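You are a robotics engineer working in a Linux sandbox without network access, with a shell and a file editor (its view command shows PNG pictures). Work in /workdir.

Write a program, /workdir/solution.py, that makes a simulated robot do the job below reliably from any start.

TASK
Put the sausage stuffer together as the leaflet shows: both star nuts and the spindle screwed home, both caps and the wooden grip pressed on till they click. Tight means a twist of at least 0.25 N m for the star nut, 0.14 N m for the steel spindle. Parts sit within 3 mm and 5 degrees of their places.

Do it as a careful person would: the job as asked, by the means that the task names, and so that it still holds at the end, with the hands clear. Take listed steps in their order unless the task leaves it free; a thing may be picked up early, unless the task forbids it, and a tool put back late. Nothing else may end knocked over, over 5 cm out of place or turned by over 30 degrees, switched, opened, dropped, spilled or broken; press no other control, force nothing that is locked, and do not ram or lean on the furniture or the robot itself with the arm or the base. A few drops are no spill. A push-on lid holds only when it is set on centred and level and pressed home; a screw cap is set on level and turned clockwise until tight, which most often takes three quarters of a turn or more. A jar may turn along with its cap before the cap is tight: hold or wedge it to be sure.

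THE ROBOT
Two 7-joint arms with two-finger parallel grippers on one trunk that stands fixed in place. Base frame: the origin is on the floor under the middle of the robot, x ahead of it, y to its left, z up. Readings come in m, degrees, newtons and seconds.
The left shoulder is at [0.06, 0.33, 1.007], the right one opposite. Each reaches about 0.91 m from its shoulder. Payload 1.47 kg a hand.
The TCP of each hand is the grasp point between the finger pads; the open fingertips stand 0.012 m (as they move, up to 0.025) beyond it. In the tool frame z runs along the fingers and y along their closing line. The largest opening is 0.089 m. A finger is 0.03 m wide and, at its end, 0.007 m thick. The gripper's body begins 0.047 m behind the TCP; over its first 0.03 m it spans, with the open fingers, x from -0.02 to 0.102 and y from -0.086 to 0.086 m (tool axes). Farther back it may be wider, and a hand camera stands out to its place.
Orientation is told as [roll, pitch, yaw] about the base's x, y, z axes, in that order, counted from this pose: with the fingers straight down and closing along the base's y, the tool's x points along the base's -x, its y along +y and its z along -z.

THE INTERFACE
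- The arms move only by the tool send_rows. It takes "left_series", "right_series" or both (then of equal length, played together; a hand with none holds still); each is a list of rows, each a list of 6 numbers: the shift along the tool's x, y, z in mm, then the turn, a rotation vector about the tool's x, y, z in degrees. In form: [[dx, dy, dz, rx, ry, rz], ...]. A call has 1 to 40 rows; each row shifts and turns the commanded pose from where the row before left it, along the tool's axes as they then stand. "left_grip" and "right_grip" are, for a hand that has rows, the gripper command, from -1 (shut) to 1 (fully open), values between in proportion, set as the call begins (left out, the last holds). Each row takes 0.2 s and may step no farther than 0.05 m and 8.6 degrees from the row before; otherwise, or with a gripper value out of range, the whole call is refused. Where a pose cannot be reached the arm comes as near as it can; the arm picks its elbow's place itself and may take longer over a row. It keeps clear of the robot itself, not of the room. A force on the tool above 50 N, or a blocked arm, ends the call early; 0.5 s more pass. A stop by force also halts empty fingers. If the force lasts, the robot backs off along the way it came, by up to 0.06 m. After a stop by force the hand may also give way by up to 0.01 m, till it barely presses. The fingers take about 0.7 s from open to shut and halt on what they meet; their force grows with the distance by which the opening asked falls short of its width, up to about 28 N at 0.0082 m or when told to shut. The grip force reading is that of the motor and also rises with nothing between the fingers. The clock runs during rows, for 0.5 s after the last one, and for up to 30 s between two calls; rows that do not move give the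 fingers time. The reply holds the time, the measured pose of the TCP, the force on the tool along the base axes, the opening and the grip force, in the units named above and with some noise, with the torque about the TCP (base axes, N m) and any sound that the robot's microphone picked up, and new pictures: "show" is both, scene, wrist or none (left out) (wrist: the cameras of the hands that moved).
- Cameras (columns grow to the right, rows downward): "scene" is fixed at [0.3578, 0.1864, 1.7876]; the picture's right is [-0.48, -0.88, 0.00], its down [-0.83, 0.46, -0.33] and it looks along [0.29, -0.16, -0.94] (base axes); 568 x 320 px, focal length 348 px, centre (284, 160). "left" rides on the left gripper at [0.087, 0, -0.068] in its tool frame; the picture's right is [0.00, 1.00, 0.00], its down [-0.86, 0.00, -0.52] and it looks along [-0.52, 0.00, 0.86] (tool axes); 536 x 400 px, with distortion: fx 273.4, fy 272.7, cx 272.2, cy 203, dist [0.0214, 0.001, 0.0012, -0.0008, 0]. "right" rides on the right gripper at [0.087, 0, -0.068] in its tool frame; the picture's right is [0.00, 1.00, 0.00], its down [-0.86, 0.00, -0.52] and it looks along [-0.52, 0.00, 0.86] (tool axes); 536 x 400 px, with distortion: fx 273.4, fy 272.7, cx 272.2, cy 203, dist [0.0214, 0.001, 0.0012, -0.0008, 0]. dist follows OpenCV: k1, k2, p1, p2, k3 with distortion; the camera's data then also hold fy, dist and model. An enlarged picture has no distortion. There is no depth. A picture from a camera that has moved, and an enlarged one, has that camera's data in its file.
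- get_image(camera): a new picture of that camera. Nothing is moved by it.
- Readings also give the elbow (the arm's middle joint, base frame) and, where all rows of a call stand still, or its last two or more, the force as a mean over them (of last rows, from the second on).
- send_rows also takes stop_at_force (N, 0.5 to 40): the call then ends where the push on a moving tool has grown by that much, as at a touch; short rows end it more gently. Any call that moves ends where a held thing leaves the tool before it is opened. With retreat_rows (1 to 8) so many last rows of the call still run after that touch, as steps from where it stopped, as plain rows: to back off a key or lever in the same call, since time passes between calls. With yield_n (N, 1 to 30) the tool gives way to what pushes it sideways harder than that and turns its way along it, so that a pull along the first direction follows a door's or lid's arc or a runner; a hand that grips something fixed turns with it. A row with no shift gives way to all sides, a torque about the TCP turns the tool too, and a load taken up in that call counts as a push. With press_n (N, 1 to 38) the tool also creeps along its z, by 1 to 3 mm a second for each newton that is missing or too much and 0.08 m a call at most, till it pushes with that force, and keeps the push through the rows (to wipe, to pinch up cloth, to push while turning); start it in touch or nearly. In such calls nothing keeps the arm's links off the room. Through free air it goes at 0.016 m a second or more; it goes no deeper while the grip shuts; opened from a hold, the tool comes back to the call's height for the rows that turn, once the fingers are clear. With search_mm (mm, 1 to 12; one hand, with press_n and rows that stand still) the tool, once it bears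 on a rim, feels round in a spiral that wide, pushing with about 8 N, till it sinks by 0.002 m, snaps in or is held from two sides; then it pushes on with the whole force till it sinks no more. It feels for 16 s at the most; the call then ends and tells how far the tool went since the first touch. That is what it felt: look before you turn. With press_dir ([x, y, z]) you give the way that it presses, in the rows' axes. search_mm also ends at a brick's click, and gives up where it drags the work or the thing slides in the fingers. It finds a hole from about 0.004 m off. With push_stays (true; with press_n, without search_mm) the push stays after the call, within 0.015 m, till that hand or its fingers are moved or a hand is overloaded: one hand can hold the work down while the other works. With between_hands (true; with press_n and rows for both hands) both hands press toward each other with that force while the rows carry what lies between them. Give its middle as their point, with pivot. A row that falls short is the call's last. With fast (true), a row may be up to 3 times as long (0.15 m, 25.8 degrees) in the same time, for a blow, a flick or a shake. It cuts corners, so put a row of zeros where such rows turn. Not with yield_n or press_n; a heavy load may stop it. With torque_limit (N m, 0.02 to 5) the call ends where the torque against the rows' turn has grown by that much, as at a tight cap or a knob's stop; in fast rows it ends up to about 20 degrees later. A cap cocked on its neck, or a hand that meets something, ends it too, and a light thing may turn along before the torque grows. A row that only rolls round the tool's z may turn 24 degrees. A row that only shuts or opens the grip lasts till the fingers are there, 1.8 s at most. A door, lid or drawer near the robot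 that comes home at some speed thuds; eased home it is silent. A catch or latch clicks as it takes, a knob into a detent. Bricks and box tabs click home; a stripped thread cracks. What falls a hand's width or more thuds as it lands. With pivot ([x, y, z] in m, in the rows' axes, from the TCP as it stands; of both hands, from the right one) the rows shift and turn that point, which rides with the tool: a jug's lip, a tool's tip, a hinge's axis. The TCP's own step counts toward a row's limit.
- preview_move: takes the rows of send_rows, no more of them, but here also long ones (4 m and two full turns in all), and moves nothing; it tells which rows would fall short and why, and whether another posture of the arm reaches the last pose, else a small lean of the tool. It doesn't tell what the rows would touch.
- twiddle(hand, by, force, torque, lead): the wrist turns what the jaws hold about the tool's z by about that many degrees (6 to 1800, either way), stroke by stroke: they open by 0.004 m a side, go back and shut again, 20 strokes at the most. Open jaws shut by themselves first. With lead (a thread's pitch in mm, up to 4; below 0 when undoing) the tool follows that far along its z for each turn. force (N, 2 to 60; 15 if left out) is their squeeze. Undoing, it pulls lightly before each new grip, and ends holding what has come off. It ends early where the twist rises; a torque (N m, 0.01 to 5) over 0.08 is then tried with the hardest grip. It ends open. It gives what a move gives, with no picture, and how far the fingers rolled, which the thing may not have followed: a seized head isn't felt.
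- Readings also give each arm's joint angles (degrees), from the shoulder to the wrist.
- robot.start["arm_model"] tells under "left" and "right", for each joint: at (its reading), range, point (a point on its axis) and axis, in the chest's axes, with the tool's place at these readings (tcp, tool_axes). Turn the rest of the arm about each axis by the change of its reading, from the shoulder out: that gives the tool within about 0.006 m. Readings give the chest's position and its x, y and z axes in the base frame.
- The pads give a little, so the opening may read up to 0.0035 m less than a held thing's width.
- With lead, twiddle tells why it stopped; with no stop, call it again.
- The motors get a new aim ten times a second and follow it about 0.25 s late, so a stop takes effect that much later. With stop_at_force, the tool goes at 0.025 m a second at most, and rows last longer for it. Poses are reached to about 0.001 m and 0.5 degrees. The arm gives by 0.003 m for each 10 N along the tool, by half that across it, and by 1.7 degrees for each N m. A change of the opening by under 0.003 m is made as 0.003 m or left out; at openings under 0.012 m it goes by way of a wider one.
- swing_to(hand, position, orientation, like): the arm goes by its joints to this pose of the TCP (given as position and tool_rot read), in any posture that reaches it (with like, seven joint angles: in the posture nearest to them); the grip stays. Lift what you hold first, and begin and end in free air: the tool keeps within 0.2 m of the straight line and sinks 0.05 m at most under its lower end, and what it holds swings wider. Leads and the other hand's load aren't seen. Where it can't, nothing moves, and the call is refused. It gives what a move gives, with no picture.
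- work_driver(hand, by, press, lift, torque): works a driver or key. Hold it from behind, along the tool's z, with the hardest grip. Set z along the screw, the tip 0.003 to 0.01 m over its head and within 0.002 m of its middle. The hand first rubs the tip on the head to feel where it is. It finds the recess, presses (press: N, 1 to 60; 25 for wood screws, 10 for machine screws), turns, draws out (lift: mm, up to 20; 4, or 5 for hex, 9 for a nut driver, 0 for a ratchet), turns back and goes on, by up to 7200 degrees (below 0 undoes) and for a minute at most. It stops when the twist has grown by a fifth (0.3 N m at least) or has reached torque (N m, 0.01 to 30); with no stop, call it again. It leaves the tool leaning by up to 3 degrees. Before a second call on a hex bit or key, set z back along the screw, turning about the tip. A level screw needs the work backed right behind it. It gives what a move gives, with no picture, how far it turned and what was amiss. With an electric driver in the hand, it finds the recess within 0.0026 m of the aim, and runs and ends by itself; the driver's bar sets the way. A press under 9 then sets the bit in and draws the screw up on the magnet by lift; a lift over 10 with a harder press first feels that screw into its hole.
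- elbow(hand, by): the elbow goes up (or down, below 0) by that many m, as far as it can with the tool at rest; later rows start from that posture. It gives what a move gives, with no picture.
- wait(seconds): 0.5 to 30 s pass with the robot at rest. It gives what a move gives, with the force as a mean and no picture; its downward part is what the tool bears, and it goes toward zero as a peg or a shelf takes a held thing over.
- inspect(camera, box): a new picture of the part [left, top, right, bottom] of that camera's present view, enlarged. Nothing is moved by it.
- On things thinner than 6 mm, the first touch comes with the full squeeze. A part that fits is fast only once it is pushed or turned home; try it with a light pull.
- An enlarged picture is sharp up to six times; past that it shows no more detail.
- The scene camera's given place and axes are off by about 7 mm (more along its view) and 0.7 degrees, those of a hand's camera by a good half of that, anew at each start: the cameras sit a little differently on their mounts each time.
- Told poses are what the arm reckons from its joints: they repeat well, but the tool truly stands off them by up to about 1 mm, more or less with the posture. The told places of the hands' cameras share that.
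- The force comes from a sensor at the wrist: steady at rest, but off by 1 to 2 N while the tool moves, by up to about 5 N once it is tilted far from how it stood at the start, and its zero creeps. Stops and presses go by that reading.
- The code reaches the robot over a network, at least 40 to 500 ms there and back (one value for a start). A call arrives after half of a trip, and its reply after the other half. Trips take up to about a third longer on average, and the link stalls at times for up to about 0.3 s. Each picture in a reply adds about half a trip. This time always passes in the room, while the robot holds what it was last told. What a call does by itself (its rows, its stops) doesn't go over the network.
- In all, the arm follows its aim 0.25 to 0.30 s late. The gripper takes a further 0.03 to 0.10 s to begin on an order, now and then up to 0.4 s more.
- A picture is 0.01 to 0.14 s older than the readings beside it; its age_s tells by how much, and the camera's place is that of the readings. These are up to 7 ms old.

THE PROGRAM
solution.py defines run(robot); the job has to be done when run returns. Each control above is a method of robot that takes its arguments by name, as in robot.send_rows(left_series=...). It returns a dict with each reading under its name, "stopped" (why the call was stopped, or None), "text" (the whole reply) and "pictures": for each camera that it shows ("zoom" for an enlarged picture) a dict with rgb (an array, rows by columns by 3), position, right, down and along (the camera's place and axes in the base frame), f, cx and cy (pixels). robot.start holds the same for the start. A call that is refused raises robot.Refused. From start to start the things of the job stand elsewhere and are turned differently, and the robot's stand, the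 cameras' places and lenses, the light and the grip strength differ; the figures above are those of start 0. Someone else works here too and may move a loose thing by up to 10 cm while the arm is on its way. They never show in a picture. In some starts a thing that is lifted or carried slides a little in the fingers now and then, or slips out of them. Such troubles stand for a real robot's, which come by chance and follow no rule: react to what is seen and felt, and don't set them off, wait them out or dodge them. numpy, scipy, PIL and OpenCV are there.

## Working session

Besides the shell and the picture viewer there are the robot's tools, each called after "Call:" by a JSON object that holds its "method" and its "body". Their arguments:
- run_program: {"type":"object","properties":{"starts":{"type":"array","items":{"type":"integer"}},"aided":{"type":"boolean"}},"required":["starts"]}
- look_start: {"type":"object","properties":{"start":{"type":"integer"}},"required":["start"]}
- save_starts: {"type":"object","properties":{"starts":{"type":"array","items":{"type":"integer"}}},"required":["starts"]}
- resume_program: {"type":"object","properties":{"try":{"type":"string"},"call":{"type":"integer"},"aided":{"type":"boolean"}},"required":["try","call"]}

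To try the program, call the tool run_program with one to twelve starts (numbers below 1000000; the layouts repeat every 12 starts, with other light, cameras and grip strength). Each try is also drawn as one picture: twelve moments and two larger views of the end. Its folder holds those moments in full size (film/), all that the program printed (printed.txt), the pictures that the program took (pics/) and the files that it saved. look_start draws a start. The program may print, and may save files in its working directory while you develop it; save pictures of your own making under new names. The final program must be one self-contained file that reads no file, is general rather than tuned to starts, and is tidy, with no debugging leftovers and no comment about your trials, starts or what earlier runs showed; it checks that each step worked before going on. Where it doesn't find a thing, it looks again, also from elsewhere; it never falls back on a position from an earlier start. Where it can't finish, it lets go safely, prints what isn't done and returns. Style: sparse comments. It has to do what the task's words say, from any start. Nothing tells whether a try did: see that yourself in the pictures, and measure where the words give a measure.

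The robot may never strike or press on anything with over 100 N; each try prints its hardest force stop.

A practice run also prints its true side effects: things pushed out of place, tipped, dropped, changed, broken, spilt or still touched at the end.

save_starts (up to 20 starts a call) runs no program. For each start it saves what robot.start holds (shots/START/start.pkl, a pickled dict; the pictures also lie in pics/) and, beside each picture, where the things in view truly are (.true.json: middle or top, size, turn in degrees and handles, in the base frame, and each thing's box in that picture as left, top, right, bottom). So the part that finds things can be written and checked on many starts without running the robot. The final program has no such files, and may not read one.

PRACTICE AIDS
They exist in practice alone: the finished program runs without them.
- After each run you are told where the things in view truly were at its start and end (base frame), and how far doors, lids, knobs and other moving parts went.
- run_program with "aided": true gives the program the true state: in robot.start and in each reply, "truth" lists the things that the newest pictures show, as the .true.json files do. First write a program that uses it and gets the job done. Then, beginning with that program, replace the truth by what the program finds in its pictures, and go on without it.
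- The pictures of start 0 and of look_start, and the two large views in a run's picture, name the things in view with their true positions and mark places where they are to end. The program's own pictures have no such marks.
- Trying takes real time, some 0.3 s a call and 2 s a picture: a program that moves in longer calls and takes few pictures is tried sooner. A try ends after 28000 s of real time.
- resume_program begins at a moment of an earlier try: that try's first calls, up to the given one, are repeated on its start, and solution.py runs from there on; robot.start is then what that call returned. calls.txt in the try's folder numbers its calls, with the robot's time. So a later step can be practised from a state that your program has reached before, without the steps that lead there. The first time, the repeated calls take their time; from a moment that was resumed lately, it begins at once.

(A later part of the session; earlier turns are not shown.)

```bash
cd /workdir && cat src/d_vision.py src/e_arm.py
```

```text
# ---------------------------------------------------------------- pictures

# Middle and spread of log(red / green), log(blue / green) and log(brightness), with the table's wood as the reference.
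TABLE_TONE = np.array([153, 128, 89])
TONES = {"green": ((-0.34, -0.19, 4.5), (0.13, 0.10, 0.5)), "pink": ((0.38, -0.11, 4.95), (0.12, 0.08, 0.4)),
         "white": ((0.02, -0.08, 5.32), (0.07, 0.10, 0.25)), "black": ((0.0, -0.01, 3.9), (0.10, 0.12, 0.75)),
         "yellow": ((0.24, -1.5, 5.1), (0.14, 0.80, 0.6)), "red": ((1.05, -0.14, 4.9), (0.50, 0.20, 0.7)),
         "wood": ((0.33, -0.58, 4.9), (0.11, 0.20, 0.5)), "steel": ((0.0, -0.04, 5.0), (0.09, 0.12, 0.7)),
         "blue": ((-0.24, 0.17, 4.85), (0.12, 0.12, 0.5)), "table": ((0.18, -0.36, 4.9), (0.09, 0.18, 0.7))}
SEEN = 0.2  # the least support by picture edges at which a thing counts as seen


def camera_of(picture):
    return frame(picture["along"], picture["down"], picture["position"])


def thinned(items, most):
    return items if len(items) <= most else items[(spread(most) * len(items)).astype(int)]


def batches(items, most):
    return np.array_split(items, len(items) // most + 1)


def slopes_of(rgb):
    soft = cv2.GaussianBlur(rgb.astype(np.float32), (0, 0), 0.9)
    light = cv2.blur(soft.mean(2), (21, 21))[..., None] + 30
    return [cv2.Sobel(soft, -1, dx, 1 - dx, scale=1 / 8) / light for dx in (1, 0)]


def balance(rgb):
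    """The gains that give the table's wood, the warmest large surface in the picture, its usual colour."""
    samples = cv2.blur(rgb, (3, 3))[::3, ::3].reshape(-1, 3) + 4.0
    warmth = np.log(samples[:, 0] / samples[:, 2]) * (samples[:, 0] > 70)
    return TABLE_TONE / np.median(samples[warmth > np.percentile(warmth, 92) - 0.15], 0)


class View:
    """A picture with its camera, and the (shape, pose) pairs that always stand in its way."""

    def __init__(self, picture, camera, screens=(), gains=None):
        self.rgb, self.f = picture["rgb"], picture["f"]
        self.soft, self.gains = cv2.GaussianBlur(self.rgb, (0, 0), 0.8), balance(self.rgb) if gains is None else gains
        self.centre = np.array([picture["cx"], picture["cy"]]) - 0.5
        self.camera, self.screens = camera, list(screens)
        self.size = np.array(self.rgb.shape[1::-1])
        self.slopes = [np.int16(slope * 5000) for slope in slopes_of(self.rgb)]
        self.maps = None

    @property
    def eye(self):
        return self.camera[:3, 3]

    def pixels(self, points):
        p = (points - self.eye) @ self.camera[:3, :3]
        return self.centre + self.f * p[..., :2] / np.maximum(p[..., 2:], MM)

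    def likeness(self, colour, points):
        """How well the picture matches the colour at each point, from 0 to 1."""
        middle, scatter = np.float32(TONES[colour])
        uv = np.clip(self.pixels(points) + 0.5, 0, self.size - 1).astype(int)
        red, green, blue = np.float32((self.soft[uv[:, 1], uv[:, 0]] + 4.0) * self.gains).T
        away = (np.log([red / green, blue / green, np.maximum(np.maximum(red, green), blue)]).T - middle) / scatter
        return 1 / (1 + np.square(dot(away * away, away * away)))

    def frames(self, points):
        uv = self.pixels(points)
        return ((uv > 4) & (uv < self.size - 5)).all(1)

    def shows(self, points, screens=()):
        seen = self.frames(points)
        for shape, T in [*screens, *self.screens]:
            if seen.any():
                back = inv(T)
                seen[seen] = ~shape.hides(apply(back, points[seen]), apply(back, self.eye))
        return seen

    def edges(self, group, screens=(), most=400):
        """Points and tangents of the edges that this view shows of a group of (shape, pose) pairs."""
        found = []
        for shape, T in group:
            rows = shape.edges[shape.outline(apply(inv(T), self.eye))] @ T[:3, :3].T
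            rows[:, 0] += T[:3, 3]
            found.append(thinned(rows[self.frames(rows[:, 0])], most))
        points, tangents, *normals = np.concatenate(found).transpose(1, 0, 2)
        seen = self.shows(points + 0.3 * MM * unit(sum(normals)), [*group, *screens])
        seen &= norm(np.cross(unit(points - self.eye), tangents)) > 0.2
        return points[seen], tangents[seen]

    def trace(self, points, tangents, reach):
        """For each model edge point: its side direction, the picture edge's offset along it, and that edge's weight."""
        side = unit(np.cross(points - self.eye, tangents))
        uv = self.pixels(points)
        along = unit(self.pixels(points + 1e-4 * tangents) - uv)
        normal = along[:, ::-1] * [1, -1]
        scale = dot(self.pixels(points + 1e-4 * side) - uv, normal) / 1e-4 + 1e-9
        span = int(np.clip(np.ceil(reach * np.median(np.abs(scale))), 2, 60)) + 1
        paces = np.arange(-span, span + 1)
        grid = uv[:, None] + normal[:, None] * paces[:, None]
        gx, gy = (sum(cv2.remap(slope, (grid + k * along[:, None]).astype(np.float32), None, cv2.INTER_LINEAR)
                      / 15000 for k in (-2, 0, 2)) for slope in self.slopes)
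        strength, skew = (norm(gx * d[:, :1, None] + gy * d[:, 1:, None]) for d in (normal, along))
        left, mid, right = strength[:, :-2], strength[:, 1:-1], strength[:, 2:]
        clear = np.maximum(mid - 2 * skew[:, 1:-1] - 0.006, 0)
        weight = clear / (clear + 0.02) * ((mid > left) & (mid >= right))
        best = np.arange(len(uv)), np.argmax(weight * np.exp(-1.5 * (paces[1:-1] / span) ** 2), 1)
        peak = 0.5 * (left[best] - right[best]) / np.minimum(left[best] - 2 * mid[best] + right[best], -1e-9)
        return side, (paces[1:-1][best[1]] + np.clip(peak, -1, 1)) / scale, weight[best]

    def response(self, points, tangents, offsets):
        """For each offset: the summed strength of like-running picture edges near the shifted points."""
        if self.maps is None:
            size = self.size * min(1.0, np.median(norm(points - self.eye)) / (self.f * 0.5 * MM))
            gx, gy = slopes_of(cv2.resize(self.rgb, size.astype(int), interpolation=cv2.INTER_AREA))
            maps = []
            for c, s, _ in level(np.arange(12) * 15.0).tolist():
                clear = np.maximum(norm(gy * c - gx * s) - 1.5 * norm(gx * c + gy * s) - 0.006, 0)
                maps.append(cv2.GaussianBlur(cv2.dilate(255 * clear / (clear + 0.03), None), (0, 0), 1.0))
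            self.maps = np.array(maps).astype(np.uint8)
        size = np.array(self.maps.shape[:0:-1])
        runs = np.round(heading(self.pixels(points + 1e-4 * tangents) - self.pixels(points)) / 15).astype(int) % 12
        spots = (np.clip((self.pixels(points + some[:, None]) + 0.5) * (size / self.size), 0, size - 1).astype(int)
                 for some in batches(offsets, 500))
        return np.concatenate([self.maps[runs, uv[..., 1], uv[..., 0]].sum(1) for uv in spots]) / 255


def scan(group, offsets, views, screens=()):
    """The score and motion of the offset at which a group's edges meet most picture edges."""
    total, count = np.zeros(len(offsets)), 15
    for view in views:
        points, tangents = view.edges(group, screens, 150)
        if len(points):
            total += view.response(points, tangents, offsets)
            count += len(points)
    return total.max() / count, shift(offsets[total.argmax()])


def leeway(millimetres, degrees, axes=np.eye(4)):
    """How firmly a fit is held to its first guess: the standard deviations along and about the given axes."""
    both = np.kron(np.eye(2), axes[:3, :3])
    return both @ np.diag(np.r_[np.multiply(millimetres, MM), np.radians(degrees)] ** -2.0) @ both.T


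def refine(group, views, firmness, screens=(), reaches=(3, 3, 2, 2, 1.2, 1.2, 0.7, 0.7), sway=0.002):
    """Fits a rigid group of (shape, pose) pairs to the picture edges. Gives its edges' support and its first pose.

    Each view as a whole may be off by the share sway of its distance."""
    about = apply(group[0][1], group[0][0].middle)
    state, support, found = np.zeros(6), 0.0, []
    for i, reach in enumerate(np.multiply(reaches, MM)):
        motion = nudged(np.eye(4), state, about)
        if i % 2 == 0:
            moved, back = [(shape, motion @ T) for shape, T in group], inv(motion)
            found = [(view, *view.edges(moved, screens)) for view in views]
        H, g, hits, count = firmness.copy(), -firmness @ state, 0.0, 5
        for view, points, tangents in found:
            if len(points):
                points = apply(motion @ back, points)
                side, offset, weight = view.trace(points, tangents, reach)
                distance = np.median(norm(points - view.eye))
                weight = weight / (1 + (offset / max(reach / 2, 2 * distance / view.f)) ** 2) ** 2
                hits, count = hits + weight.sum(), count + len(points)
                J = np.c_[side, np.cross(points - about - state[:3], side), offset]
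                N = J.T @ (J * weight[:, None]) / (0.3 * MM + distance / view.f) ** 2
                N -= N[:, :3] @ np.linalg.solve(N[:3, :3] + np.eye(3) / (sway * distance) ** 2, N[:3])
                H, g = H + N[:6, :6], g + N[:6, 6]
        state += np.linalg.solve(H, g)
        support = hits / count
    return support, nudged(group[0][1], state, about)


# ---------------------------------------------------------------- arms

UPPER, FORE, WRIST = mm(52.5, 0, 293), mm(-77.5, 0, 342.5), mm(-76, 0, 246.8)
LIMITS = np.radians([[-175, -116, -175, -3, -175, -95, -175], [175, 118, 175, 181, 175, 178, 175]])
STRETCH = 0.643
OPEN = 88.8 * MM
PICTURE = np.array([536, 400])
MOUNT = frame([-0.5175, 0, 0.8557], [-0.8557, 0, -0.5175], mm(86.54, 0, -67.7))
DOWN = np.diag([-1.0, 1.0, -1.0])


def steps(poses, length=0.04, degrees=8.0):
    path = []
    for A, B in zip(poses, poses[1:]):
        distance, rotation = gap(A, B)
        count = int(np.ceil(max(distance / length, rotation / degrees, 1e-9)))
        path += [between(A, B, (i + 1) / count) for i in range(count)]
    return path


class Linkage:
    """Kinematics of one arm; joint angles in radians, all counted the right-handed way."""

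    def __init__(self, shoulder):
        self.shoulder = shoulder

    def forward(self, q):
        R, p = np.eye(3), self.shoulder
        points, axes = [], []
        for j, (c, s) in enumerate(zip(np.cos(q), np.sin(q))):
            points.append(p)
            axes.append(R[:, 2 - j % 2])
            R = R @ ([[c, 0, s], [0, 1, 0], [-s, 0, c]] if j % 2 else [[c, -s, 0], [s, c, 0], [0, 0, 1]])
            p = p + R @ {2: UPPER, 3: FORE, 5: WRIST}.get(j, np.zeros(3))
        return pose(R * [-1, -1, 1], p), np.array(points), np.array(axes)

    def follow(self, q, path):
        """The postures that the arm takes along a path, or None where it would fall short."""
        postures = []
        for T in path:
            for _ in range(15):
                now, points, axes = self.forward(q)
                error = np.r_[T[:3, 3] - now[:3, 3], 0.2 * rotvec(T[:3, :3] @ now[:3, :3].T)]
                if norm(error) < 0.3 * MM:
                    break
                J = np.c_[np.cross(axes, now[:3, 3] - points), 0.2 * axes]
                q = q + J @ np.linalg.solve(J.T @ J + 5e-5 * np.eye(6), error)
            if norm(error) > MM or (q < LIMITS[0] + 0.08).any() or (q > LIMITS[1] - 0.08).any():
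                return None
            postures.append(q)
        return postures

    def strain(self, q4, q5, q6, q7, elbow, wrist):
        reach = wrist - self.shoulder
        sideways = unit(np.cross(Z, reach)) * np.sign(self.shoulder[1])
        raised = unit(Z - unit(reach) * unit(reach)[..., 2:])
        swivel = np.arctan2(dot(elbow - self.shoulder, sideways), dot(elbow - self.shoulder, raised))
        by_trunk = np.clip((0.30 - norm(reach[..., :2])) / 0.03, 0, 3) * np.clip((0.08 - reach[..., 2]) / 0.04, 0, 3)
        return (((swivel - 0.03) / 0.9) ** 2 + (q5 / 2.0) ** 4 + (q7 / 2.6) ** 8 + np.exp(-(q6 / 0.25) ** 2)
                + (q6 < 0) * (0.7 + (q6 / 1.2) ** 4) + (q6 / 2.5) ** 8 + (q4 / 2.8) ** 16 + by_trunk
                + np.exp((norm(reach) - STRETCH) / 0.006))

    def strain_at(self, q):
        return self.strain(*q[3:], *self.forward(q)[1][3:5])

    def solve(self, poses):
        """For each pose: the least strain (infinite out of reach), its posture, and points along its forearm."""
        poses = np.reshape(poses, (-1, 4, 4))
        rolls = np.radians(np.arange(-160, 161, 10))
        outward = np.einsum("nij,kj->nki", poses[:, :3, :3], level(-np.degrees(rolls)))
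        wrists = (poses[:, :3, 3] - WRIST[2] * poses[:, :3, 2])[:, None] + WRIST[0] * outward
        lengths = norm(wrists - self.shoulder)
        n, k = np.nonzero((lengths < STRETCH) & (lengths > 0.2))
        a, b, length = norm(UPPER), norm(FORE), lengths[n, k]
        line = (wrists[n, k] - self.shoulder) / length[:, None]
        fore = np.arccos((length ** 2 + b * b - a * a) / (2 * length * b)) - np.arctan(FORE[0] / FORE[2])
        upper = np.arccos((length ** 2 + a * a - b * b) / (2 * length * a)) + np.arctan(UPPER[0] / UPPER[2])
        A, B = dot(poses[n, :3, 2], line), dot(outward[n, k], line)
        solvable = np.tile(np.flatnonzero(np.hypot(A, B) > np.abs(np.cos(fore))), 2)
        n, k, line, fore, upper, A, B = (v[solvable] for v in (n, k, line, fore, upper, A, B))
        z, u = poses[n, :3, 2], outward[n, k]
        q6 = np.arctan2(B, A) + np.repeat([-1, 1], len(n) // 2) * np.arccos(np.cos(fore) / np.hypot(A, B))
        forearm = np.cos(q6)[:, None] * z + np.sin(q6)[:, None] * u
        hinge, knuckle = unit(np.cross(line, forearm)), np.cross(u, z)
        q5 = np.arctan2(dot(knuckle, np.cross(forearm, hinge)), dot(knuckle, hinge))
        arm = np.cos(upper)[:, None] * line - np.sin(upper)[:, None] * np.cross(hinge, line)
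        elbow = self.shoulder + UPPER[2] * arm + UPPER[0] * np.cross(hinge, arm)
        strain = self.strain(fore + upper, q5, q6, rolls[k], elbow, wrists[n, k])
        order = np.argsort(strain)
        best = order[np.unique(n[order], return_index=True)[1]]
        best = best[strain[best] < 7]
        arm, hinge = arm[best], hinge[best]
        pivot = unit(np.cross(Z, arm))
        pivot *= np.sign(dot(pivot, hinge))[:, None]
        costs, postures = np.full(len(poses), np.inf), np.zeros((len(poses), 7))
        costs[n[best]] = strain[best]
        postures[n[best]] = np.c_[np.arctan2(-pivot[:, 0], pivot[:, 1]), np.arctan2(dot(arm, np.cross(pivot, Z)), arm[:, 2]),
                                  np.arctan2(dot(hinge, np.cross(arm, pivot)), dot(hinge, pivot)),
                                  (fore + upper)[best], q5[best], q6[best], rolls[k[best]]]
        forearms = np.tile(self.shoulder + Z, (len(poses), 6, 1))
        forearms[n[best]] = wrists[n[best], k[best], None] - forearm[best, None] * np.linspace(0, 0.3, 6)[:, None]
        return costs, postures, forearms

    def drawn_in(self, T):
        """The pose, moved toward the shoulder as far as the reach demands."""
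        outward = level(np.arange(-150, 151, 10)) @ T[:3, :3].T
        for _ in range(40):
            reach = T[:3, 3] - WRIST[2] * T[:3, 2] - self.shoulder
            if norm(reach + WRIST[0] * outward).min() < STRETCH - 0.006:
                break
            T = shift(-0.004 * unit(reach * [1, 1, 0])) @ T
        return T

    def upward(self, T, height, length=0.02):
        return [self.drawn_in(stage) for stage in steps([T, lifted(T, height)], length)]


class Arm(Linkage):
    def __init__(self, robot, side):
        sign = 1 if side == "left" else -1
        super().__init__(np.array(robot.start["chest position"]) + [0.06, 0.33 * sign, 0])
        self.robot, self.side = robot, side
        self.signs = np.resize([-sign, 1], 7)
        self.rest = frame(-Z, level(20 * sign - 90), self.shoulder + 0.34 * level(20 * sign) + 0.1 * Z)
        self.mount, self.mount_support, self.gains = MOUNT, 0.0, 1.0
        self.held = self.hold = self.held_width = self.room = None
        self.clicked = False
        self.read(robot.start)
        self.aim = self.tool

    def read(self, reply):
        rotation = Rotation.from_euler("xyz", reply[self.side + "_tool_rot"], degrees=True)
        self.tool = pose(rotation.as_matrix() @ DOWN, reply[self.side + "_position"])
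        self.q = np.radians(reply[self.side + "_joint angles"]) * self.signs
        self.force, self.torque = np.array(reply[self.side + "_force"]), np.array(reply[self.side + "_torque"])
        self.width = reply[self.side + "_gripper_width"]
        self.clicked |= any(word in str(reply.get("heard")) for word in ("snap", "click"))
        if self.held and self.width < self.held_width - 4 * MM:
            part, self.held, self.aim = self.held, None, self.tool
            raise Trouble(f"the {part.name} slipped out of the fingers", part)
        return reply

    @property
    def calibrated(self):
        return self.mount_support > 0.6

    def twist(self, point):
        """The torque on the tool about the upright axis through a point."""
        return self.torque[2] + np.cross(self.tool[:3, 3] - point, self.force)[2]

    def take(self, part, hold):
        self.held, self.hold, self.held_width = part, hold, self.width

    def call(self, control, **arguments):
        reply = self.read(getattr(self.robot, control)(hand=self.side, **arguments))
        self.aim = self.tool
        return reply

    def run(self, path, opening=None, **options):
        """Sends a path of poses as rows. Gives the reason for a stop, if there was one."""
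        if opening is not None:
            options[self.side + "_grip"] = float(np.clip(2 * opening / OPEN - 1, -1, 1))
        for i in range(0, len(path), 40):
            poses = np.array([self.aim, *path[i:i + 40]])
            moves = inv(poses[:-1]) @ poses[1:]
            rows = np.c_[moves[:, :3, 3] / MM, np.degrees(rotvec(moves))].round(4).tolist()
            reply = self.read(self.robot.send_rows(**{self.side + "_series": rows}, **options))
            self.aim = poses[-1]
            if "on the row's line" in reply["text"]:
                self.aim = min(steps(poses, 0.2 * MM, 0.3), key=lambda T: np.dot(gap(T, self.tool), [1, MM]))
            elif reply["stopped"] or "is now the measured one" in reply["text"]:
                self.aim = self.tool
            lost = "press_n" in options or "yield_n" in options or not alike(self.aim, self.tool, 10 + norm(self.force), 4)
            self.aim = between(self.aim, self.tool, 1.0 if lost else 0.25 * (norm(self.force) < 2))
            if reply["stopped"]:
                return reply["stopped"]
        return None

    def move(self, *poses, length=0.04, degrees=8.0, **options):
        return self.run(steps([self.aim, *poses], length, degrees), **options)

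    def glide(self, *poses, **options):
        stopped = self.move(*poses, **options)
        if stopped:
            raise Trouble(f"the {self.side} arm was stopped: {stopped}")

    def climb(self, height, length=0.02):
        self.glide(*self.upward(self.aim, height, length))

    def jaws(self, opening):
        self.run([self.aim], opening)

    def settle(self):
        self.read(self.robot.wait(seconds=0.5))

    def swing(self, T, goal):
        """Goes by the joints to a pose high in free air and a posture, in stages if need be."""
        for count in (1, 2, 4):
            posture, start = self.q, self.aim
            with suppress(self.robot.Refused):
                for share in (np.arange(count) + 1) / count:
                    q = posture + (goal - posture) * share
                    rotation = (self.forward(q)[0] if share < 1 else T)[:3, :3] @ DOWN
                    self.call("swing_to", position=between(start, T, share)[:3, 3].tolist(),
                              orientation=Rotation.from_matrix(rotation).as_euler("xyz", degrees=True).tolist(),
                              like=np.degrees(q * self.signs).tolist())
                return

    def snap(self, box):
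        return self.robot.inspect(camera=self.side, box=[float(v) for v in box])["pictures"]["zoom"]

    def view_of(self, picture, position, gains=None):
        tool = pose((camera_of(picture) @ inv(MOUNT))[:3, :3], position)
        screens = [(finger_shape(round(self.width / MM / 0.4) * 0.4), tool)]
        if self.held:
            screens.append((self.held.shape, tool @ self.hold))
        return View(picture, tool @ self.mount, screens, gains)

    def sighted(self, T, points):
        """Pixels, and pixels per metre, of those points that the camera has in its picture at this tool pose."""
        p = apply(inv(T @ self.mount), points)
        scale = 273 / np.maximum(p[:, 2:], MM)
        uv = PICTURE / 2 + [4, 3] + scale * p[:, :2]
        within = ((uv > 5) & (uv < PICTURE - 5)).all(1)
        return uv[within], scale[within]

    def backed(self, T, points):
        """The pose, drawn back along the fingers till the camera has a fair share of the points in its picture."""
        poses = [T @ shift(-Z * back) for back in np.arange(0, 0.15, 0.02)]
        return max(poses, key=lambda T: min(len(self.sighted(T, points)[0]), len(points) / 3))

    def look(self, points, margin=12 * MM):
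        """An enlarged view of the points, taken at rest."""
        self.settle()
        uv, scale = self.sighted(self.tool, points)
        if not len(uv):
            raise Trouble(f"the {self.side} camera could not be brought to bear")
        low, high = (uv - margin * scale).min(0), (uv + margin * scale).max(0)
        half = PICTURE / 2 * np.clip(((high - low) / PICTURE).max(), 1 / 6, 0.97)
        middle = np.clip((low + high) / 2, half, PICTURE - half)
        return self.view_of(self.snap([*(middle - half), *(middle + half)]), self.tool[:3, 3], self.gains)

    def panorama(self):
        """The whole picture at twice the resolution, pieced together from four enlargements, and the tool's place."""
        size = 2 * PICTURE - 40
        whole = {"f": 546.0, "cx": size[0] / 2 + 8, "cy": size[1] / 2 + 6}
        canvas = np.zeros((*size[::-1], 3), np.float32)
        filled = np.zeros(size[::-1], bool)
        for corner in np.array([(0, 0), (1, 0), (0, 1), (1, 1)]) * PICTURE * 0.48:
            tile = self.snap([*corner, *(corner + PICTURE * 0.52)])
            k = whole["f"] / tile["f"]
            warp = np.c_[k * np.eye(2), [whole[c] - 0.5 - k * (tile[c] - 0.5) for c in ("cx", "cy")]]
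            piece = cv2.warpAffine(tile["rgb"].astype(np.float32), warp, size, borderMode=cv2.BORDER_REPLICATE) + 1
            covers = cv2.warpAffine(np.ones(tile["rgb"].shape[:2]), warp, size) > 0.99
            if (covers & filled).any():
                piece *= canvas[covers & filled].mean(0) / piece[covers & filled].mean(0)
            canvas[covers] = piece[covers]
            filled |= covers
        return {**tile, **whole, "rgb": np.clip(canvas, 0, 255).astype(np.uint8)}, self.tool[:3, 3]

    def calibrate(self, pictures):
        """Finds how the camera sits on its mount from the outline of the open fingers."""
        views = [View(picture, MOUNT) for picture in pictures]
        across = np.arange(-15, 15.1, 1.5)
        offsets = lattice(across, across, np.arange(-28, 28.1, 2)) @ MOUNT[:3, :3].T * MM
        rough = scan([(FINGER_EDGES, np.eye(4))], offsets, views)[1]
        support, fine = refine([(FINGER_EDGES, rough)], views, leeway([10] * 3, [1] * 3),
                               reaches=(1.5, 1.5, 1, 1, 0.6, 0.6, 0.4, 0.4), sway=1e-5)
        if support > self.mount_support and not self.calibrated:
            self.mount, self.mount_support = inv(fine) @ MOUNT, support
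```

```bash
cd /workdir && cat src/f_bench.py src/g_plan.py
```

```text
# ---------------------------------------------------------------- the bench

TABLE, BOARD_TOP = 0.720, 0.728
CELL, CORNER, CELLS = 1.5 * MM, np.array([-0.24, -0.66]), np.array([500, 880])
SEARCH_ORDER = "green", "pink", "white", "black", "red", "yellow", "steel", "wood"
FOUND = 0.13


def disc(radius):
    span = np.arange(-int(radius), int(radius) + 1)
    return (np.hypot(span, span[:, None]) <= radius).astype(np.uint8)


def nearest(views, T, count=4):
    return sorted(views, key=lambda view: norm(view.eye - T[:3, 3]))[:count]


def raised(points, height):
    return np.c_[points[:, :2], np.broadcast_to(height, len(points))]


class Bench:
    """What is known of the table: its boards, the parts on it, and a relief of all their heights."""

    def __init__(self, origin, parts):
        self.origin, self.back, self.parts = origin, inv(origin), parts
        self.boards, self.misses = [], []
        self.places = apply(origin, raised(CORNER + CELL * lattice(*map(np.arange, CELLS)), 0))
        self.floor = np.full(CELLS, TABLE, np.float32)
        self.fixed, self.bed = self.floor.copy(), self.floor.copy()
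        self.barred = np.zeros(CELLS, bool)

    def cells(self, points):
        index = np.clip((apply(self.back, points)[..., :2] - CORNER) / CELL + 0.5, 0, CELLS - 1).astype(int)
        return index[..., 0], index[..., 1]

    def group(self, part, T):
        """The shapes and poses of a part at this pose and of all that is fitted to it."""
        return [(part.shape, T)] + [pair for p in self.parts if p.parent is part for pair in self.group(p, T @ p.place)]

    def others(self, *parts):
        """The shapes and poses of all but these parts and what is fitted to them."""
        def apart(part):
            return part not in parts and (apart(part.parent) if part.parent else part.place is not None)

        return [(part.shape, part.pose) for part in self.parts if apart(part)]

    def heights(self, things):
        heights = self.fixed.copy()
        for shape, T in things:
            points = apply(T, shape.dense)
            np.maximum.at(heights, self.cells(points), points[:, 2].astype(np.float32))
        return cv2.morphologyEx(heights, cv2.MORPH_CLOSE, None)

    def plan_view(self, views, colour, height, wanted):
        """For each wanted cell of the table: how well the views agree that the colour is there at this height."""
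        plan, heights = np.zeros(CELLS, np.float32), cv2.dilate(self.floor, np.ones((15, 15))).ravel() + height
        for cells in batches(np.flatnonzero(wanted), 30000):
            points = raised(self.places[cells], heights[cells])
            likes = np.array([view.likeness(colour, points) for view in views])
            likely = likes.max(0) > 0.2
            seen = np.array([view.shows(points[likely]) for view in views])
            plan.flat[cells[likely]] = (likes[:, likely] * seen).sum(0) / np.maximum(seen.sum(0), 1.5)
        return plan

    def guesses(self, part, views, wanted):
        """Poses at which the part's colour patch, seen from above, matches the views."""
        found = []
        for tilt in part.tilts:
            rest = turn(Y, tilt)
            rest[2, 3] = -apply(rest, part.shape.cloud)[:, 2].min()
            skin = part.shape.skin[(part.shape.colours == part.colour) & (part.shape.skin[:, 1] @ rest[2, :3] > 0.3)]
            top = apply(rest, skin[~part.shape.hides(skin[:, 0] + MM * skin[:, 1], 10 * rest[2, :3]), 0])
            middle = top.mean(0)
            plan = self.plan_view(views, part.colour, middle[2], wanted)
            left, near, width, depth = cv2.boundingRect(np.uint8(plan >= min(plan.max(), 0.2)))
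            plan = plan[near:near + depth, left:left + width]
            size = int(norm(top - middle).max() / CELL) + 5
            span = 360 if tilt else part.folds and 360 / part.folds
            for yaw in spread(span / np.clip(150 / size, 3, 15)) * span:
                patch = np.zeros((2 * size + 1, 2 * size + 1), np.float32)
                index = (apply(turn(Z, yaw), top - middle)[:, :2] / CELL + size + 0.5).astype(int)
                patch[index[:, 0], index[:, 1]] = 1
                patch = cv2.morphologyEx(patch, cv2.MORPH_CLOSE, disc(2))
                rim = cv2.dilate(patch, disc(4)) - cv2.dilate(patch, disc(1))
                match = np.zeros(CELLS, np.float32)
                match[near:near + depth, left:left + width] = cv2.filter2D(
                    plan, -1, patch / patch.sum() - 0.8 * rim / rim.sum(), borderType=cv2.BORDER_CONSTANT)
                for _ in range(3 if span else 10):
                    i, j = np.unravel_index(match.argmax(), CELLS)
                    spot = raised(self.places[[match.argmax()]], self.floor[i, j])[0]
                    found.append((match[i, j], pose(self.origin[:3, :3], spot) @ turn(Z, yaw) @ shift(-middle * [1, 1, 0]) @ rest))
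                    match[max(i - 8, 0):i + 9, max(j - 8, 0):j + 9] = -1
        best = max(score for score, _ in found)
        return [T for score, T in found if score > max(0.1, best * (0.6 if part.colour != "steel" else 0.35))]

    def settled(self, shape, T):
        """The pose, tipped and lowered till it lies on what is under it."""
        centre, leans = apply(T, shape.centroid), np.radians(lattice(*[np.arange(-15, 15.1, 0.75)] * 2))
        points = apply(T, shape.dense)
        points = thinned(points[points[:, 2] < points[:, 2].min() + 15 * MM], 1500)
        sunk = self.bed[self.cells(points)] - points[:, 2]
        lifts = np.concatenate([(sunk - some @ (points - centre)[:, :2].T).max(1) for some in batches(leans, 200)])
        best = np.argmin(lifts + 2 * MM * norm(leans))
        return nudged(T, np.array([0, 0, lifts[best], leans[best, 1], -leans[best, 0], 0]), centre)

    def steady(self, part):
        """Whether a loose part stands on its whole foot."""
        foot = apply(part.pose, part.shape.cloud[part.shape.cloud[:, 2] < 0.5 * MM])
        return (foot[:, 2] - self.bed[self.cells(foot)]).max() < 3 * MM

    def rested(self, part, T, views, screens):
        """Fits a part as it would come to lie, unless a free fit is clearly better. Gives support and pose."""
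        def fitted(start, firmness):
            return refine([(part.shape, start)], views, firmness, screens + self.group(part, start)[1:])

        free_support, free = fitted(T, leeway([5, 5, 4], [6, 6, 10]))
        support, T = 0.0, free
        for _ in range(2):
            tilt = angle(T[:3, 2], Z)
            excess = min(tilt - np.array(part.tilts), key=abs)
            T = turn(np.cross(T[:3, 2], Z) + 1e-9 * X, excess, apply(T, part.shape.middle)) @ T
            support, T = fitted(self.settled(part.shape, T), leeway([5, 5, 0.3], [0.05, 0.05, 10]))
        leaning = angle(free[:3, 2], T[:3, 2]) > 2 or gap(free, T)[1] > 5
        return (free_support, free) if part.grasps and free_support > (1.12 if leaning else 1.5) * support else (support, T)

    def seated(self, part, views):
        """Fits a part somewhere on the way into its seat. Gives support and pose."""
        seat, screens = part.host.pose @ part.seat, self.others(part)
        heights = Z * np.arange(-2 * MM, min(part.entry + 4 * MM, 0.04), MM)[:, None]
        starts = [seat @ turn(Z, yaw) for yaw in (range(0, 360 // part.folds, 10) if part.thread else [0])]
        starts += [scan(self.group(part, T), heights, views, screens)[1] @ T for T in starts]
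        firmness = leeway([0.7, 0.7, 2], [0.05, 0.05, 10])
        return max((refine(self.group(part, T), views, firmness, screens) for T in starts), key=first)

    def keyed(self, part, T, views, screens):
        """Turns a nearly symmetric part so that its pins lie where the views show them."""
        if not part.key:
            return T
        pins, count = part.key
        turned = [T @ turn(Z, 360 * k / count) for k in range(count)]
        scores = [scan([(pins, P)], np.zeros((1, 3)), views, [(part.shape, P), *screens])[0] for P in turned]
        return turned[np.argmax(scores)]

    def agreement(self, part, T, views, screens):
        """How far the part's surface shows its colour, and the ground round it that of table, board or base."""
        def share(colours, points, unseen):
            seen = [points[view.shows(points, self.group(part, T) + screens)] for view in views]
            likes = np.concatenate([np.max([view.likeness(c, p) for c in colours], 0) for view, p in zip(views, seen)])
            return (likes.sum() + 10 * unseen) / (len(likes) + 10)

        skin = thinned(part.shape.skin[part.shape.colours == part.colour], 600)
        points, normals = apply(T, skin[:, 0] + 0.3 * MM * skin[:, 1]), skin[:, 1] @ T[:3, :3].T
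        ground = points + 12 * MM * level(137.5 * np.arange(len(points)))
        ground = raised(ground, self.floor[self.cells(ground)])
        bare = share(("table", "blue", "green"), ground, 0.7) * max(view.frames(ground).mean() for view in views)
        own = share([part.colour], points[normals[:, 2] > (0.3 if part.colour == "steel" else -0.5)], 0)
        return np.sqrt(own) * min(bare / 0.7, 1) ** 2

    def rated(self, part, T, views, screens):
        """Fits a part near a pose. Gives a score, 0 if too poor and lower where a close look missed it, and the pose."""
        support, T = self.rested(part, T, views, screens)
        score = support * self.agreement(part, T, views, screens) * ~self.barred[self.cells(apply(T, part.shape.centroid))]
        misses = sum(name == part.name and norm(spot - apply(T, part.shape.middle)) < 0.02 for name, spot in self.misses)
        return score * (score > FOUND) * 0.5 ** misses, T

    def seek(self, part, views):
        """The best score and pose for a part among the cells that nothing known takes up."""
        screens = self.others(part)
        taken = (self.heights(screens) > self.fixed + 2 * MM) | self.barred
        offsets = lattice(*[np.linspace(-1, 1, 9) * (3 * MM + part.shape.radius / 12)] * 2, np.arange(-8, 9, 4) * MM)
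        trials = [(*scan([(part.shape, T)], offsets, nearest(views, T, 2)), T) for T in self.guesses(part, views, ~taken)]
        trials = [(score, motion @ T) for score, motion, T in sorted(trials, key=lambda trial: -trial[0])]
        tried, results = [], [(0.0, None)]
        for _, T in trials:
            if len(tried) < 6 and not any(alike(T, other, 12, 20) for other in tried):
                tried.append(T)
                results.append(self.rated(part, T, nearest(views, T), screens))
        if part.seat is not None and part.host.root.place is not None:
            support, T = self.seated(part, views)
            score = support * self.agreement(part, T, views, screens)
            results.append((score * (score > FOUND), T))
        score, T = max(results, key=first)
        return (score, self.keyed(part, T, views, screens)) if score else (0.0, None)

    def map_boards(self, views):
        boards = []
        for _ in range(2):
            T = self.seek(Part("board", BOARD, "blue", 2), views)[1]
            if T is None:
                raise Trouble("a board was not found")
            boards.append(T if T[:3, 0] @ self.origin[:3, 1] < 0 else T @ turn(Z, 180))
            on_it = (np.abs(apply(inv(T), raised(self.places, TABLE))[:, :2]) < BOARD.cloud.max(0)[:2]).all(1)
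            self.floor.flat[on_it] = self.fixed.flat[on_it] = BOARD_TOP
            self.barred.flat[on_it] = True
        self.boards = sorted(boards, key=lambda T: T[:3, 3] @ self.origin[:3, 1])
        self.bed = self.heights([(CRADLE, self.boards[1])])
        self.fixed = self.heights(zip((PEGS, CRADLE), self.boards))

    def map_table(self, views):
        wood = np.uint8(self.plan_view(views, "table", 0, np.ones(CELLS)) > 0.4)
        hull = cv2.convexHull(cv2.findNonZero(cv2.morphologyEx(wood, cv2.MORPH_OPEN, disc(4)) | (self.floor > TABLE + MM)))
        self.barred |= cv2.fillConvexPoly(np.zeros(CELLS, np.uint8), hull, 1) == 0

    def map_leaflet(self, views):
        """Enters the standing leaflet as a ramp that rises behind the near edge of its white face."""
        flat = apply(self.back, self.places)[:, :2]
        behind = ((flat[:, 0] > 0.12) & (np.abs(flat[:, 1]) < 0.45)).reshape(CELLS)
        white = cv2.morphologyEx(np.uint8(self.plan_view(views, "white", 0, behind) > 0.25), cv2.MORPH_CLOSE, disc(5))
        for contour in cv2.findContours(white, cv2.RETR_EXTERNAL, cv2.CHAIN_APPROX_SIMPLE)[0]:
            hull = CORNER + CELL * cv2.approxPolyDP(cv2.convexHull(contour), 3, True)[:, 0, ::-1]
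            a, b = max(zip(hull, np.roll(hull, -1, 0)), key=lambda side: side[1][1] - side[0][1])
            if norm(b - a) > 0.11:
                along = unit(b - a)
                depth = (flat - a) @ [along[1], -along[0]] + 5 * MM
                under = (depth > 0) & (np.abs((flat - (a + b) / 2) @ along) < max(0.43 - norm(b - a) / 2, 0.22))
                self.fixed.flat[under] = TABLE + np.minimum(0.02 + 1.4 * depth[under], 0.27)
        self.fixed.flat[(flat[:, 0] < -0.15) & (flat[:, 1] > 0.5)] = TABLE + 0.3
        self.barred = cv2.dilate(np.uint8((self.fixed > BOARD_TOP + MM) & (self.floor < BOARD_TOP - MM)), disc(8)) > 0

    def update(self, views):
        """Seeks all loose parts; a known one keeps its pose unless the views speak clearly against it."""
        if not self.boards:
            self.map_boards(views)
        self.map_leaflet(views)
        self.map_table(views)
        loose = sorted((part for part in self.parts if not part.parent),
                       key=lambda part: (SEARCH_ORDER.index(part.colour), -len(part.shape.cloud)))
        known = {part: self.rated(part, part.place, nearest(views, part.place), self.others(part))[0]
                 for part in loose if part.place is not None}
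        for part, score in known.items():
            part.place = part.place if score else None
        for part in loose:
            if known.get(part, 0) < 0.35:
                score, T = self.seek(part, views)
                part.place = T if score > 1.3 * known.get(part, 0) else part.place

    def doubt(self, part):
        if part and not part.parent and part.place is not None:
            self.misses.append((part.name, apply(part.pose, part.shape.middle)))


# ---------------------------------------------------------------- planning

Move = namedtuple("Move", "cost arm grasps grasp index", defaults=[np.inf, None, None, None, None])
Relay = namedtuple("Relay", "cost move stop", defaults=[np.inf, Move(), None])
# Clearance sideways (cells) and upward (mm), and what it costs to go without it.
MARGINS = ((1, 0.7, np.inf), (2, 1.3, 1.5), (4, 1.9, 0.6), (8, 4, 0.3))


def roll_of(T):
    """Which side of a lying part is down, in degrees about its own axis."""
    return heading(-T[2, :3]) if abs(T[2, 2]) < 0.7 else 0.0


class Planner:
    """Chooses grips and paths over the relief of all but the given parts."""

    def __init__(self, bench, *without):
        self.bench = bench
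        self.heights = bench.heights(bench.others(*without))
        self.layers = [cv2.dilate(self.heights, disc(cells)) + above * MM for cells, above, _ in MARGINS]
        self.arm_layer = cv2.dilate(self.heights, np.ones((71, 71))) + 0.06

    def sunk(self, layer, points):
        return (layer[self.bench.cells(points)] - points[..., 2]).max(-1)

    def clearing(self, points):
        """How far the points have to rise to be well clear of the relief."""
        return self.sunk(self.layers[-1], points)

    def cost(self, arm, poses, hand, lift=0.0):
        """What each tool pose costs in strain, lean and lack of room; it must also be in reach when lifted."""
        flat = np.reshape(poses, (-1, 4, 4))
        _, distinct, same = np.unique(flat.reshape(-1, 16).round(4) @ np.sqrt(np.arange(2, 18) + 0.3), True, True)
        flat, costs = flat[distinct], np.full(len(distinct), np.inf)
        near = (norm(flat[:, :3, 3] - WRIST[2] * flat[:, :3, 2] - arm.shoulder) < STRETCH - WRIST[0]) & (flat[:, 2, 2] < 0.1)
        for chunk in batches(np.flatnonzero(near), 120):
            strain, postures, forearms = arm.solve(flat[chunk])
            if lift:
                strain = np.maximum(strain, arm.solve(lifted(flat[chunk], lift))[0])
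            good = np.isfinite(strain) & (self.sunk(self.arm_layer, forearms) < 0)
            chunk, points = chunk[good], apply(flat[chunk[good]], hand)
            cells = self.bench.cells(points)
            costs[chunk] = strain[good] + (angle(flat[chunk, :3, 2], -Z) / 45) ** 1.5 + sum(
                np.where((layer[cells] > points[..., 2]).any(1), margin[2], 0) for layer, margin in zip(self.layers, MARGINS))
        return costs[same].reshape(np.shape(poses)[:-2])

    @staticmethod
    def fits(cloud, grasps, tool):
        """Whether the open hand comes down round these points, and shuts, without meeting them."""
        shut, wide = grasps.width + 1.5, grasps.opening - 2
        for boxes, heights in ((hand_boxes(shut, wide), [0]), (hand_boxes(wide, wide + 4), np.arange(-1.4, 45, 4))):
            points = apply(inv(tool), np.concatenate([cloud - Z * height * MM for height in heights]))
            boxes = boxes + np.array([(-1.2, 1.2), (0, 0), (0, 0)]) * MM
            if any(((points > box[:, 0]) & (points < box[:, 1])).all(1).any() for box in boxes):
                return False
        return True

    def choose(self, arms, part, source, targets, entry, extra=0.0, stroke=0):
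        """The cheapest way to bring a part from its pose to one of the targets, and there to turn it by a stroke."""
        cloud = np.concatenate([apply(T, shape.cloud) for shape, T in self.bench.group(part, source)])
        best = Move()
        for arm, grasps in product(arms, part.grasps):
            hand, poses = hand_points(grasps.width, grasps.opening), turn(Z, roll_of(source) * grasps.round) @ grasps.poses
            picks = grasps.costs + self.cost(arm, source @ poses, hand, 0.04) + 4 * (poses[:, :3, 1] @ source[2, :3]) ** 2
            usable = np.flatnonzero(picks < best.cost)
            if len(usable):
                places = np.max([self.cost(arm, (targets @ turn(Z, -spin))[:, None] @ poses[usable], hand, entry + 0.015)
                                 for spin in range(0, stroke + 1, 30)], 0)
                totals = places + np.reshape(extra, (-1, 1)) + picks[usable]
                for k in np.argsort(totals.min(0)):
                    if totals[:, k].min() < best.cost and self.fits(cloud, grasps, source @ poses[usable[k]]):
                        best = Move(totals[:, k].min(), arm, grasps, poses[usable[k]], totals[:, k].argmin())
        return best

    def touch(self, arms, part):
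        """The cheapest way to set the shut fingertips on a part's top."""
        tips = Grasps((0, 0, part.shape.dense[:, 2].max() / MM), 0, (0.1,), leans=range(0, 31, 5), offsets=(0,), room=0)
        costs = np.array([self.cost(arm, part.pose @ tips.poses, hand_points(0, 0), 0.02) for arm in arms])
        which, k = np.unravel_index(costs.argmin(), costs.shape)
        return Move(costs.min(), arms[which], tips, tips.poses[k]) if np.isfinite(costs.min()) else Move()

    def free_spots(self, arms, radius):
        """Level, empty places on or between the boards, the handiest first."""
        bench = self.bench
        uneven = cv2.morphologyEx(self.heights, cv2.MORPH_GRADIENT, None) > 2 * MM
        taken = self.heights > bench.floor + 2 * MM
        even, room = (CELL * cv2.distanceTransform(np.uint8(~mask), cv2.DIST_L2, 5).ravel() for mask in (uneven | taken, taken))
        inside = (np.abs(apply(bench.back, bench.places)[:, :2]) < np.array([0.13, 0.44]) - radius).all(1)
        reach = np.max([norm((bench.places - arm.shoulder)[:, :2]) for arm in arms], 0)
        costs = np.where(inside & (even > radius + 5 * MM), np.abs(reach - 0.56) - 2 * np.minimum(room - radius, 0.05), np.inf)
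        while np.isfinite(costs.min()):
            spot = bench.places[costs.argmin()]
            yield spot + Z * bench.floor.flat[costs.argmin()]
            costs[norm(bench.places - spot) < 0.05] = np.inf

    def relay(self, arms, part, onward):
        """The best stopover for a part; `onward` prices the rest of the way."""
        best = Relay()
        facet = 360 / (part.folds or 360)
        for tilt in part.rests:
            rest = turn(Y, tilt) @ turn(Z, -facet * round(roll_of(part.pose) / facet))
            points = apply(rest, part.shape.cloud)
            foot = (points.min(0) + points.max(0) * [1, 1, 0]) / [2, 2, 1]
            for spot in islice(self.free_spots(arms, norm((points - foot)[:, :2]).max()), 3):
                stops = np.array([shift(spot) @ turn(Z, yaw) @ shift(-foot) @ rest for yaw in range(0, 360, 30)])
                kinds = 12 if tilt else 12 // (part.folds or 12)
                rests = np.tile([onward(stop) for stop in stops[:kinds]], 12 // kinds)
                move = self.choose(arms, part, part.pose, stops, 0.02, 2 * rests)
                if move.arm and move.cost - rests[move.index] < best.cost:
                    best = Relay(move.cost - rests[move.index], move, stops[move.index])
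                if best.cost < 6:
                    return best
        return best

    def route(self, arm, goal, load, slack):
        """A path that the arm can follow to the goal, or to above it, with the load's points in the clear.

        A held part is carried low; an empty hand passes over the height of all loose parts. The last posture may be
        more strained than the best by `slack`."""
        (least,), (posture,), _ = arm.solve(goal)
        by_joints = [pose(arm.forward(arm.q + (posture - arm.q) * share)[0][:3, :3], between(arm.aim, goal, share)[:3, 3])
                     for share in np.arange(1, 8) / 8]
        for stages, low in product(([], by_joints), (True, False)[not arm.held:]):
            path = np.array([arm.aim, *steps([arm.aim, *stages, goal], 0.015, 5)])
            apart = norm(path[:, None, :2, 3] - path[:, :2, 3])
            if low:
                path[1:-1, 2, 3] = path[:, 2, 3].min()
            elif not arm.held:
                cruise = path[:, 2, 3] + TABLE + 0.16 - apply(path, load)[..., 2].min(1)
                ramps = (path[[0, -1], 2, 3] + 2 * np.maximum(apart[:, [0, -1]] - 0.02, 0)).min(1)
                path[:, 2, 3] = np.maximum(path[:, 2, 3], np.minimum(cruise, ramps))
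            for _ in range(3):
                sunk = np.maximum(self.clearing(apply(path, load)) + 10 * MM, self.sunk(self.arm_layer, arm.solve(path)[2]))
                need = np.maximum(path[:, 2, 3], (path[:, 2, 3] + sunk - 1.5 * np.maximum(apart - 0.015, 0)).max(1))
                need[-1] = path[-1, 2, 3] + max(sunk[-1], 0)
                path[:, 2, 3] = np.minimum(np.maximum.accumulate(need), np.maximum.accumulate(need[::-1])[::-1])
                path = np.array([arm.drawn_in(T) for T in path])
            path = steps([arm.aim, *path], 0.025)
            postures = arm.follow(arm.q, path)
            if postures and (np.abs(postures[-1] - posture)[3:].max() < 1.2 or arm.strain_at(postures[-1]) < least + slack):
                return path
        return None
```

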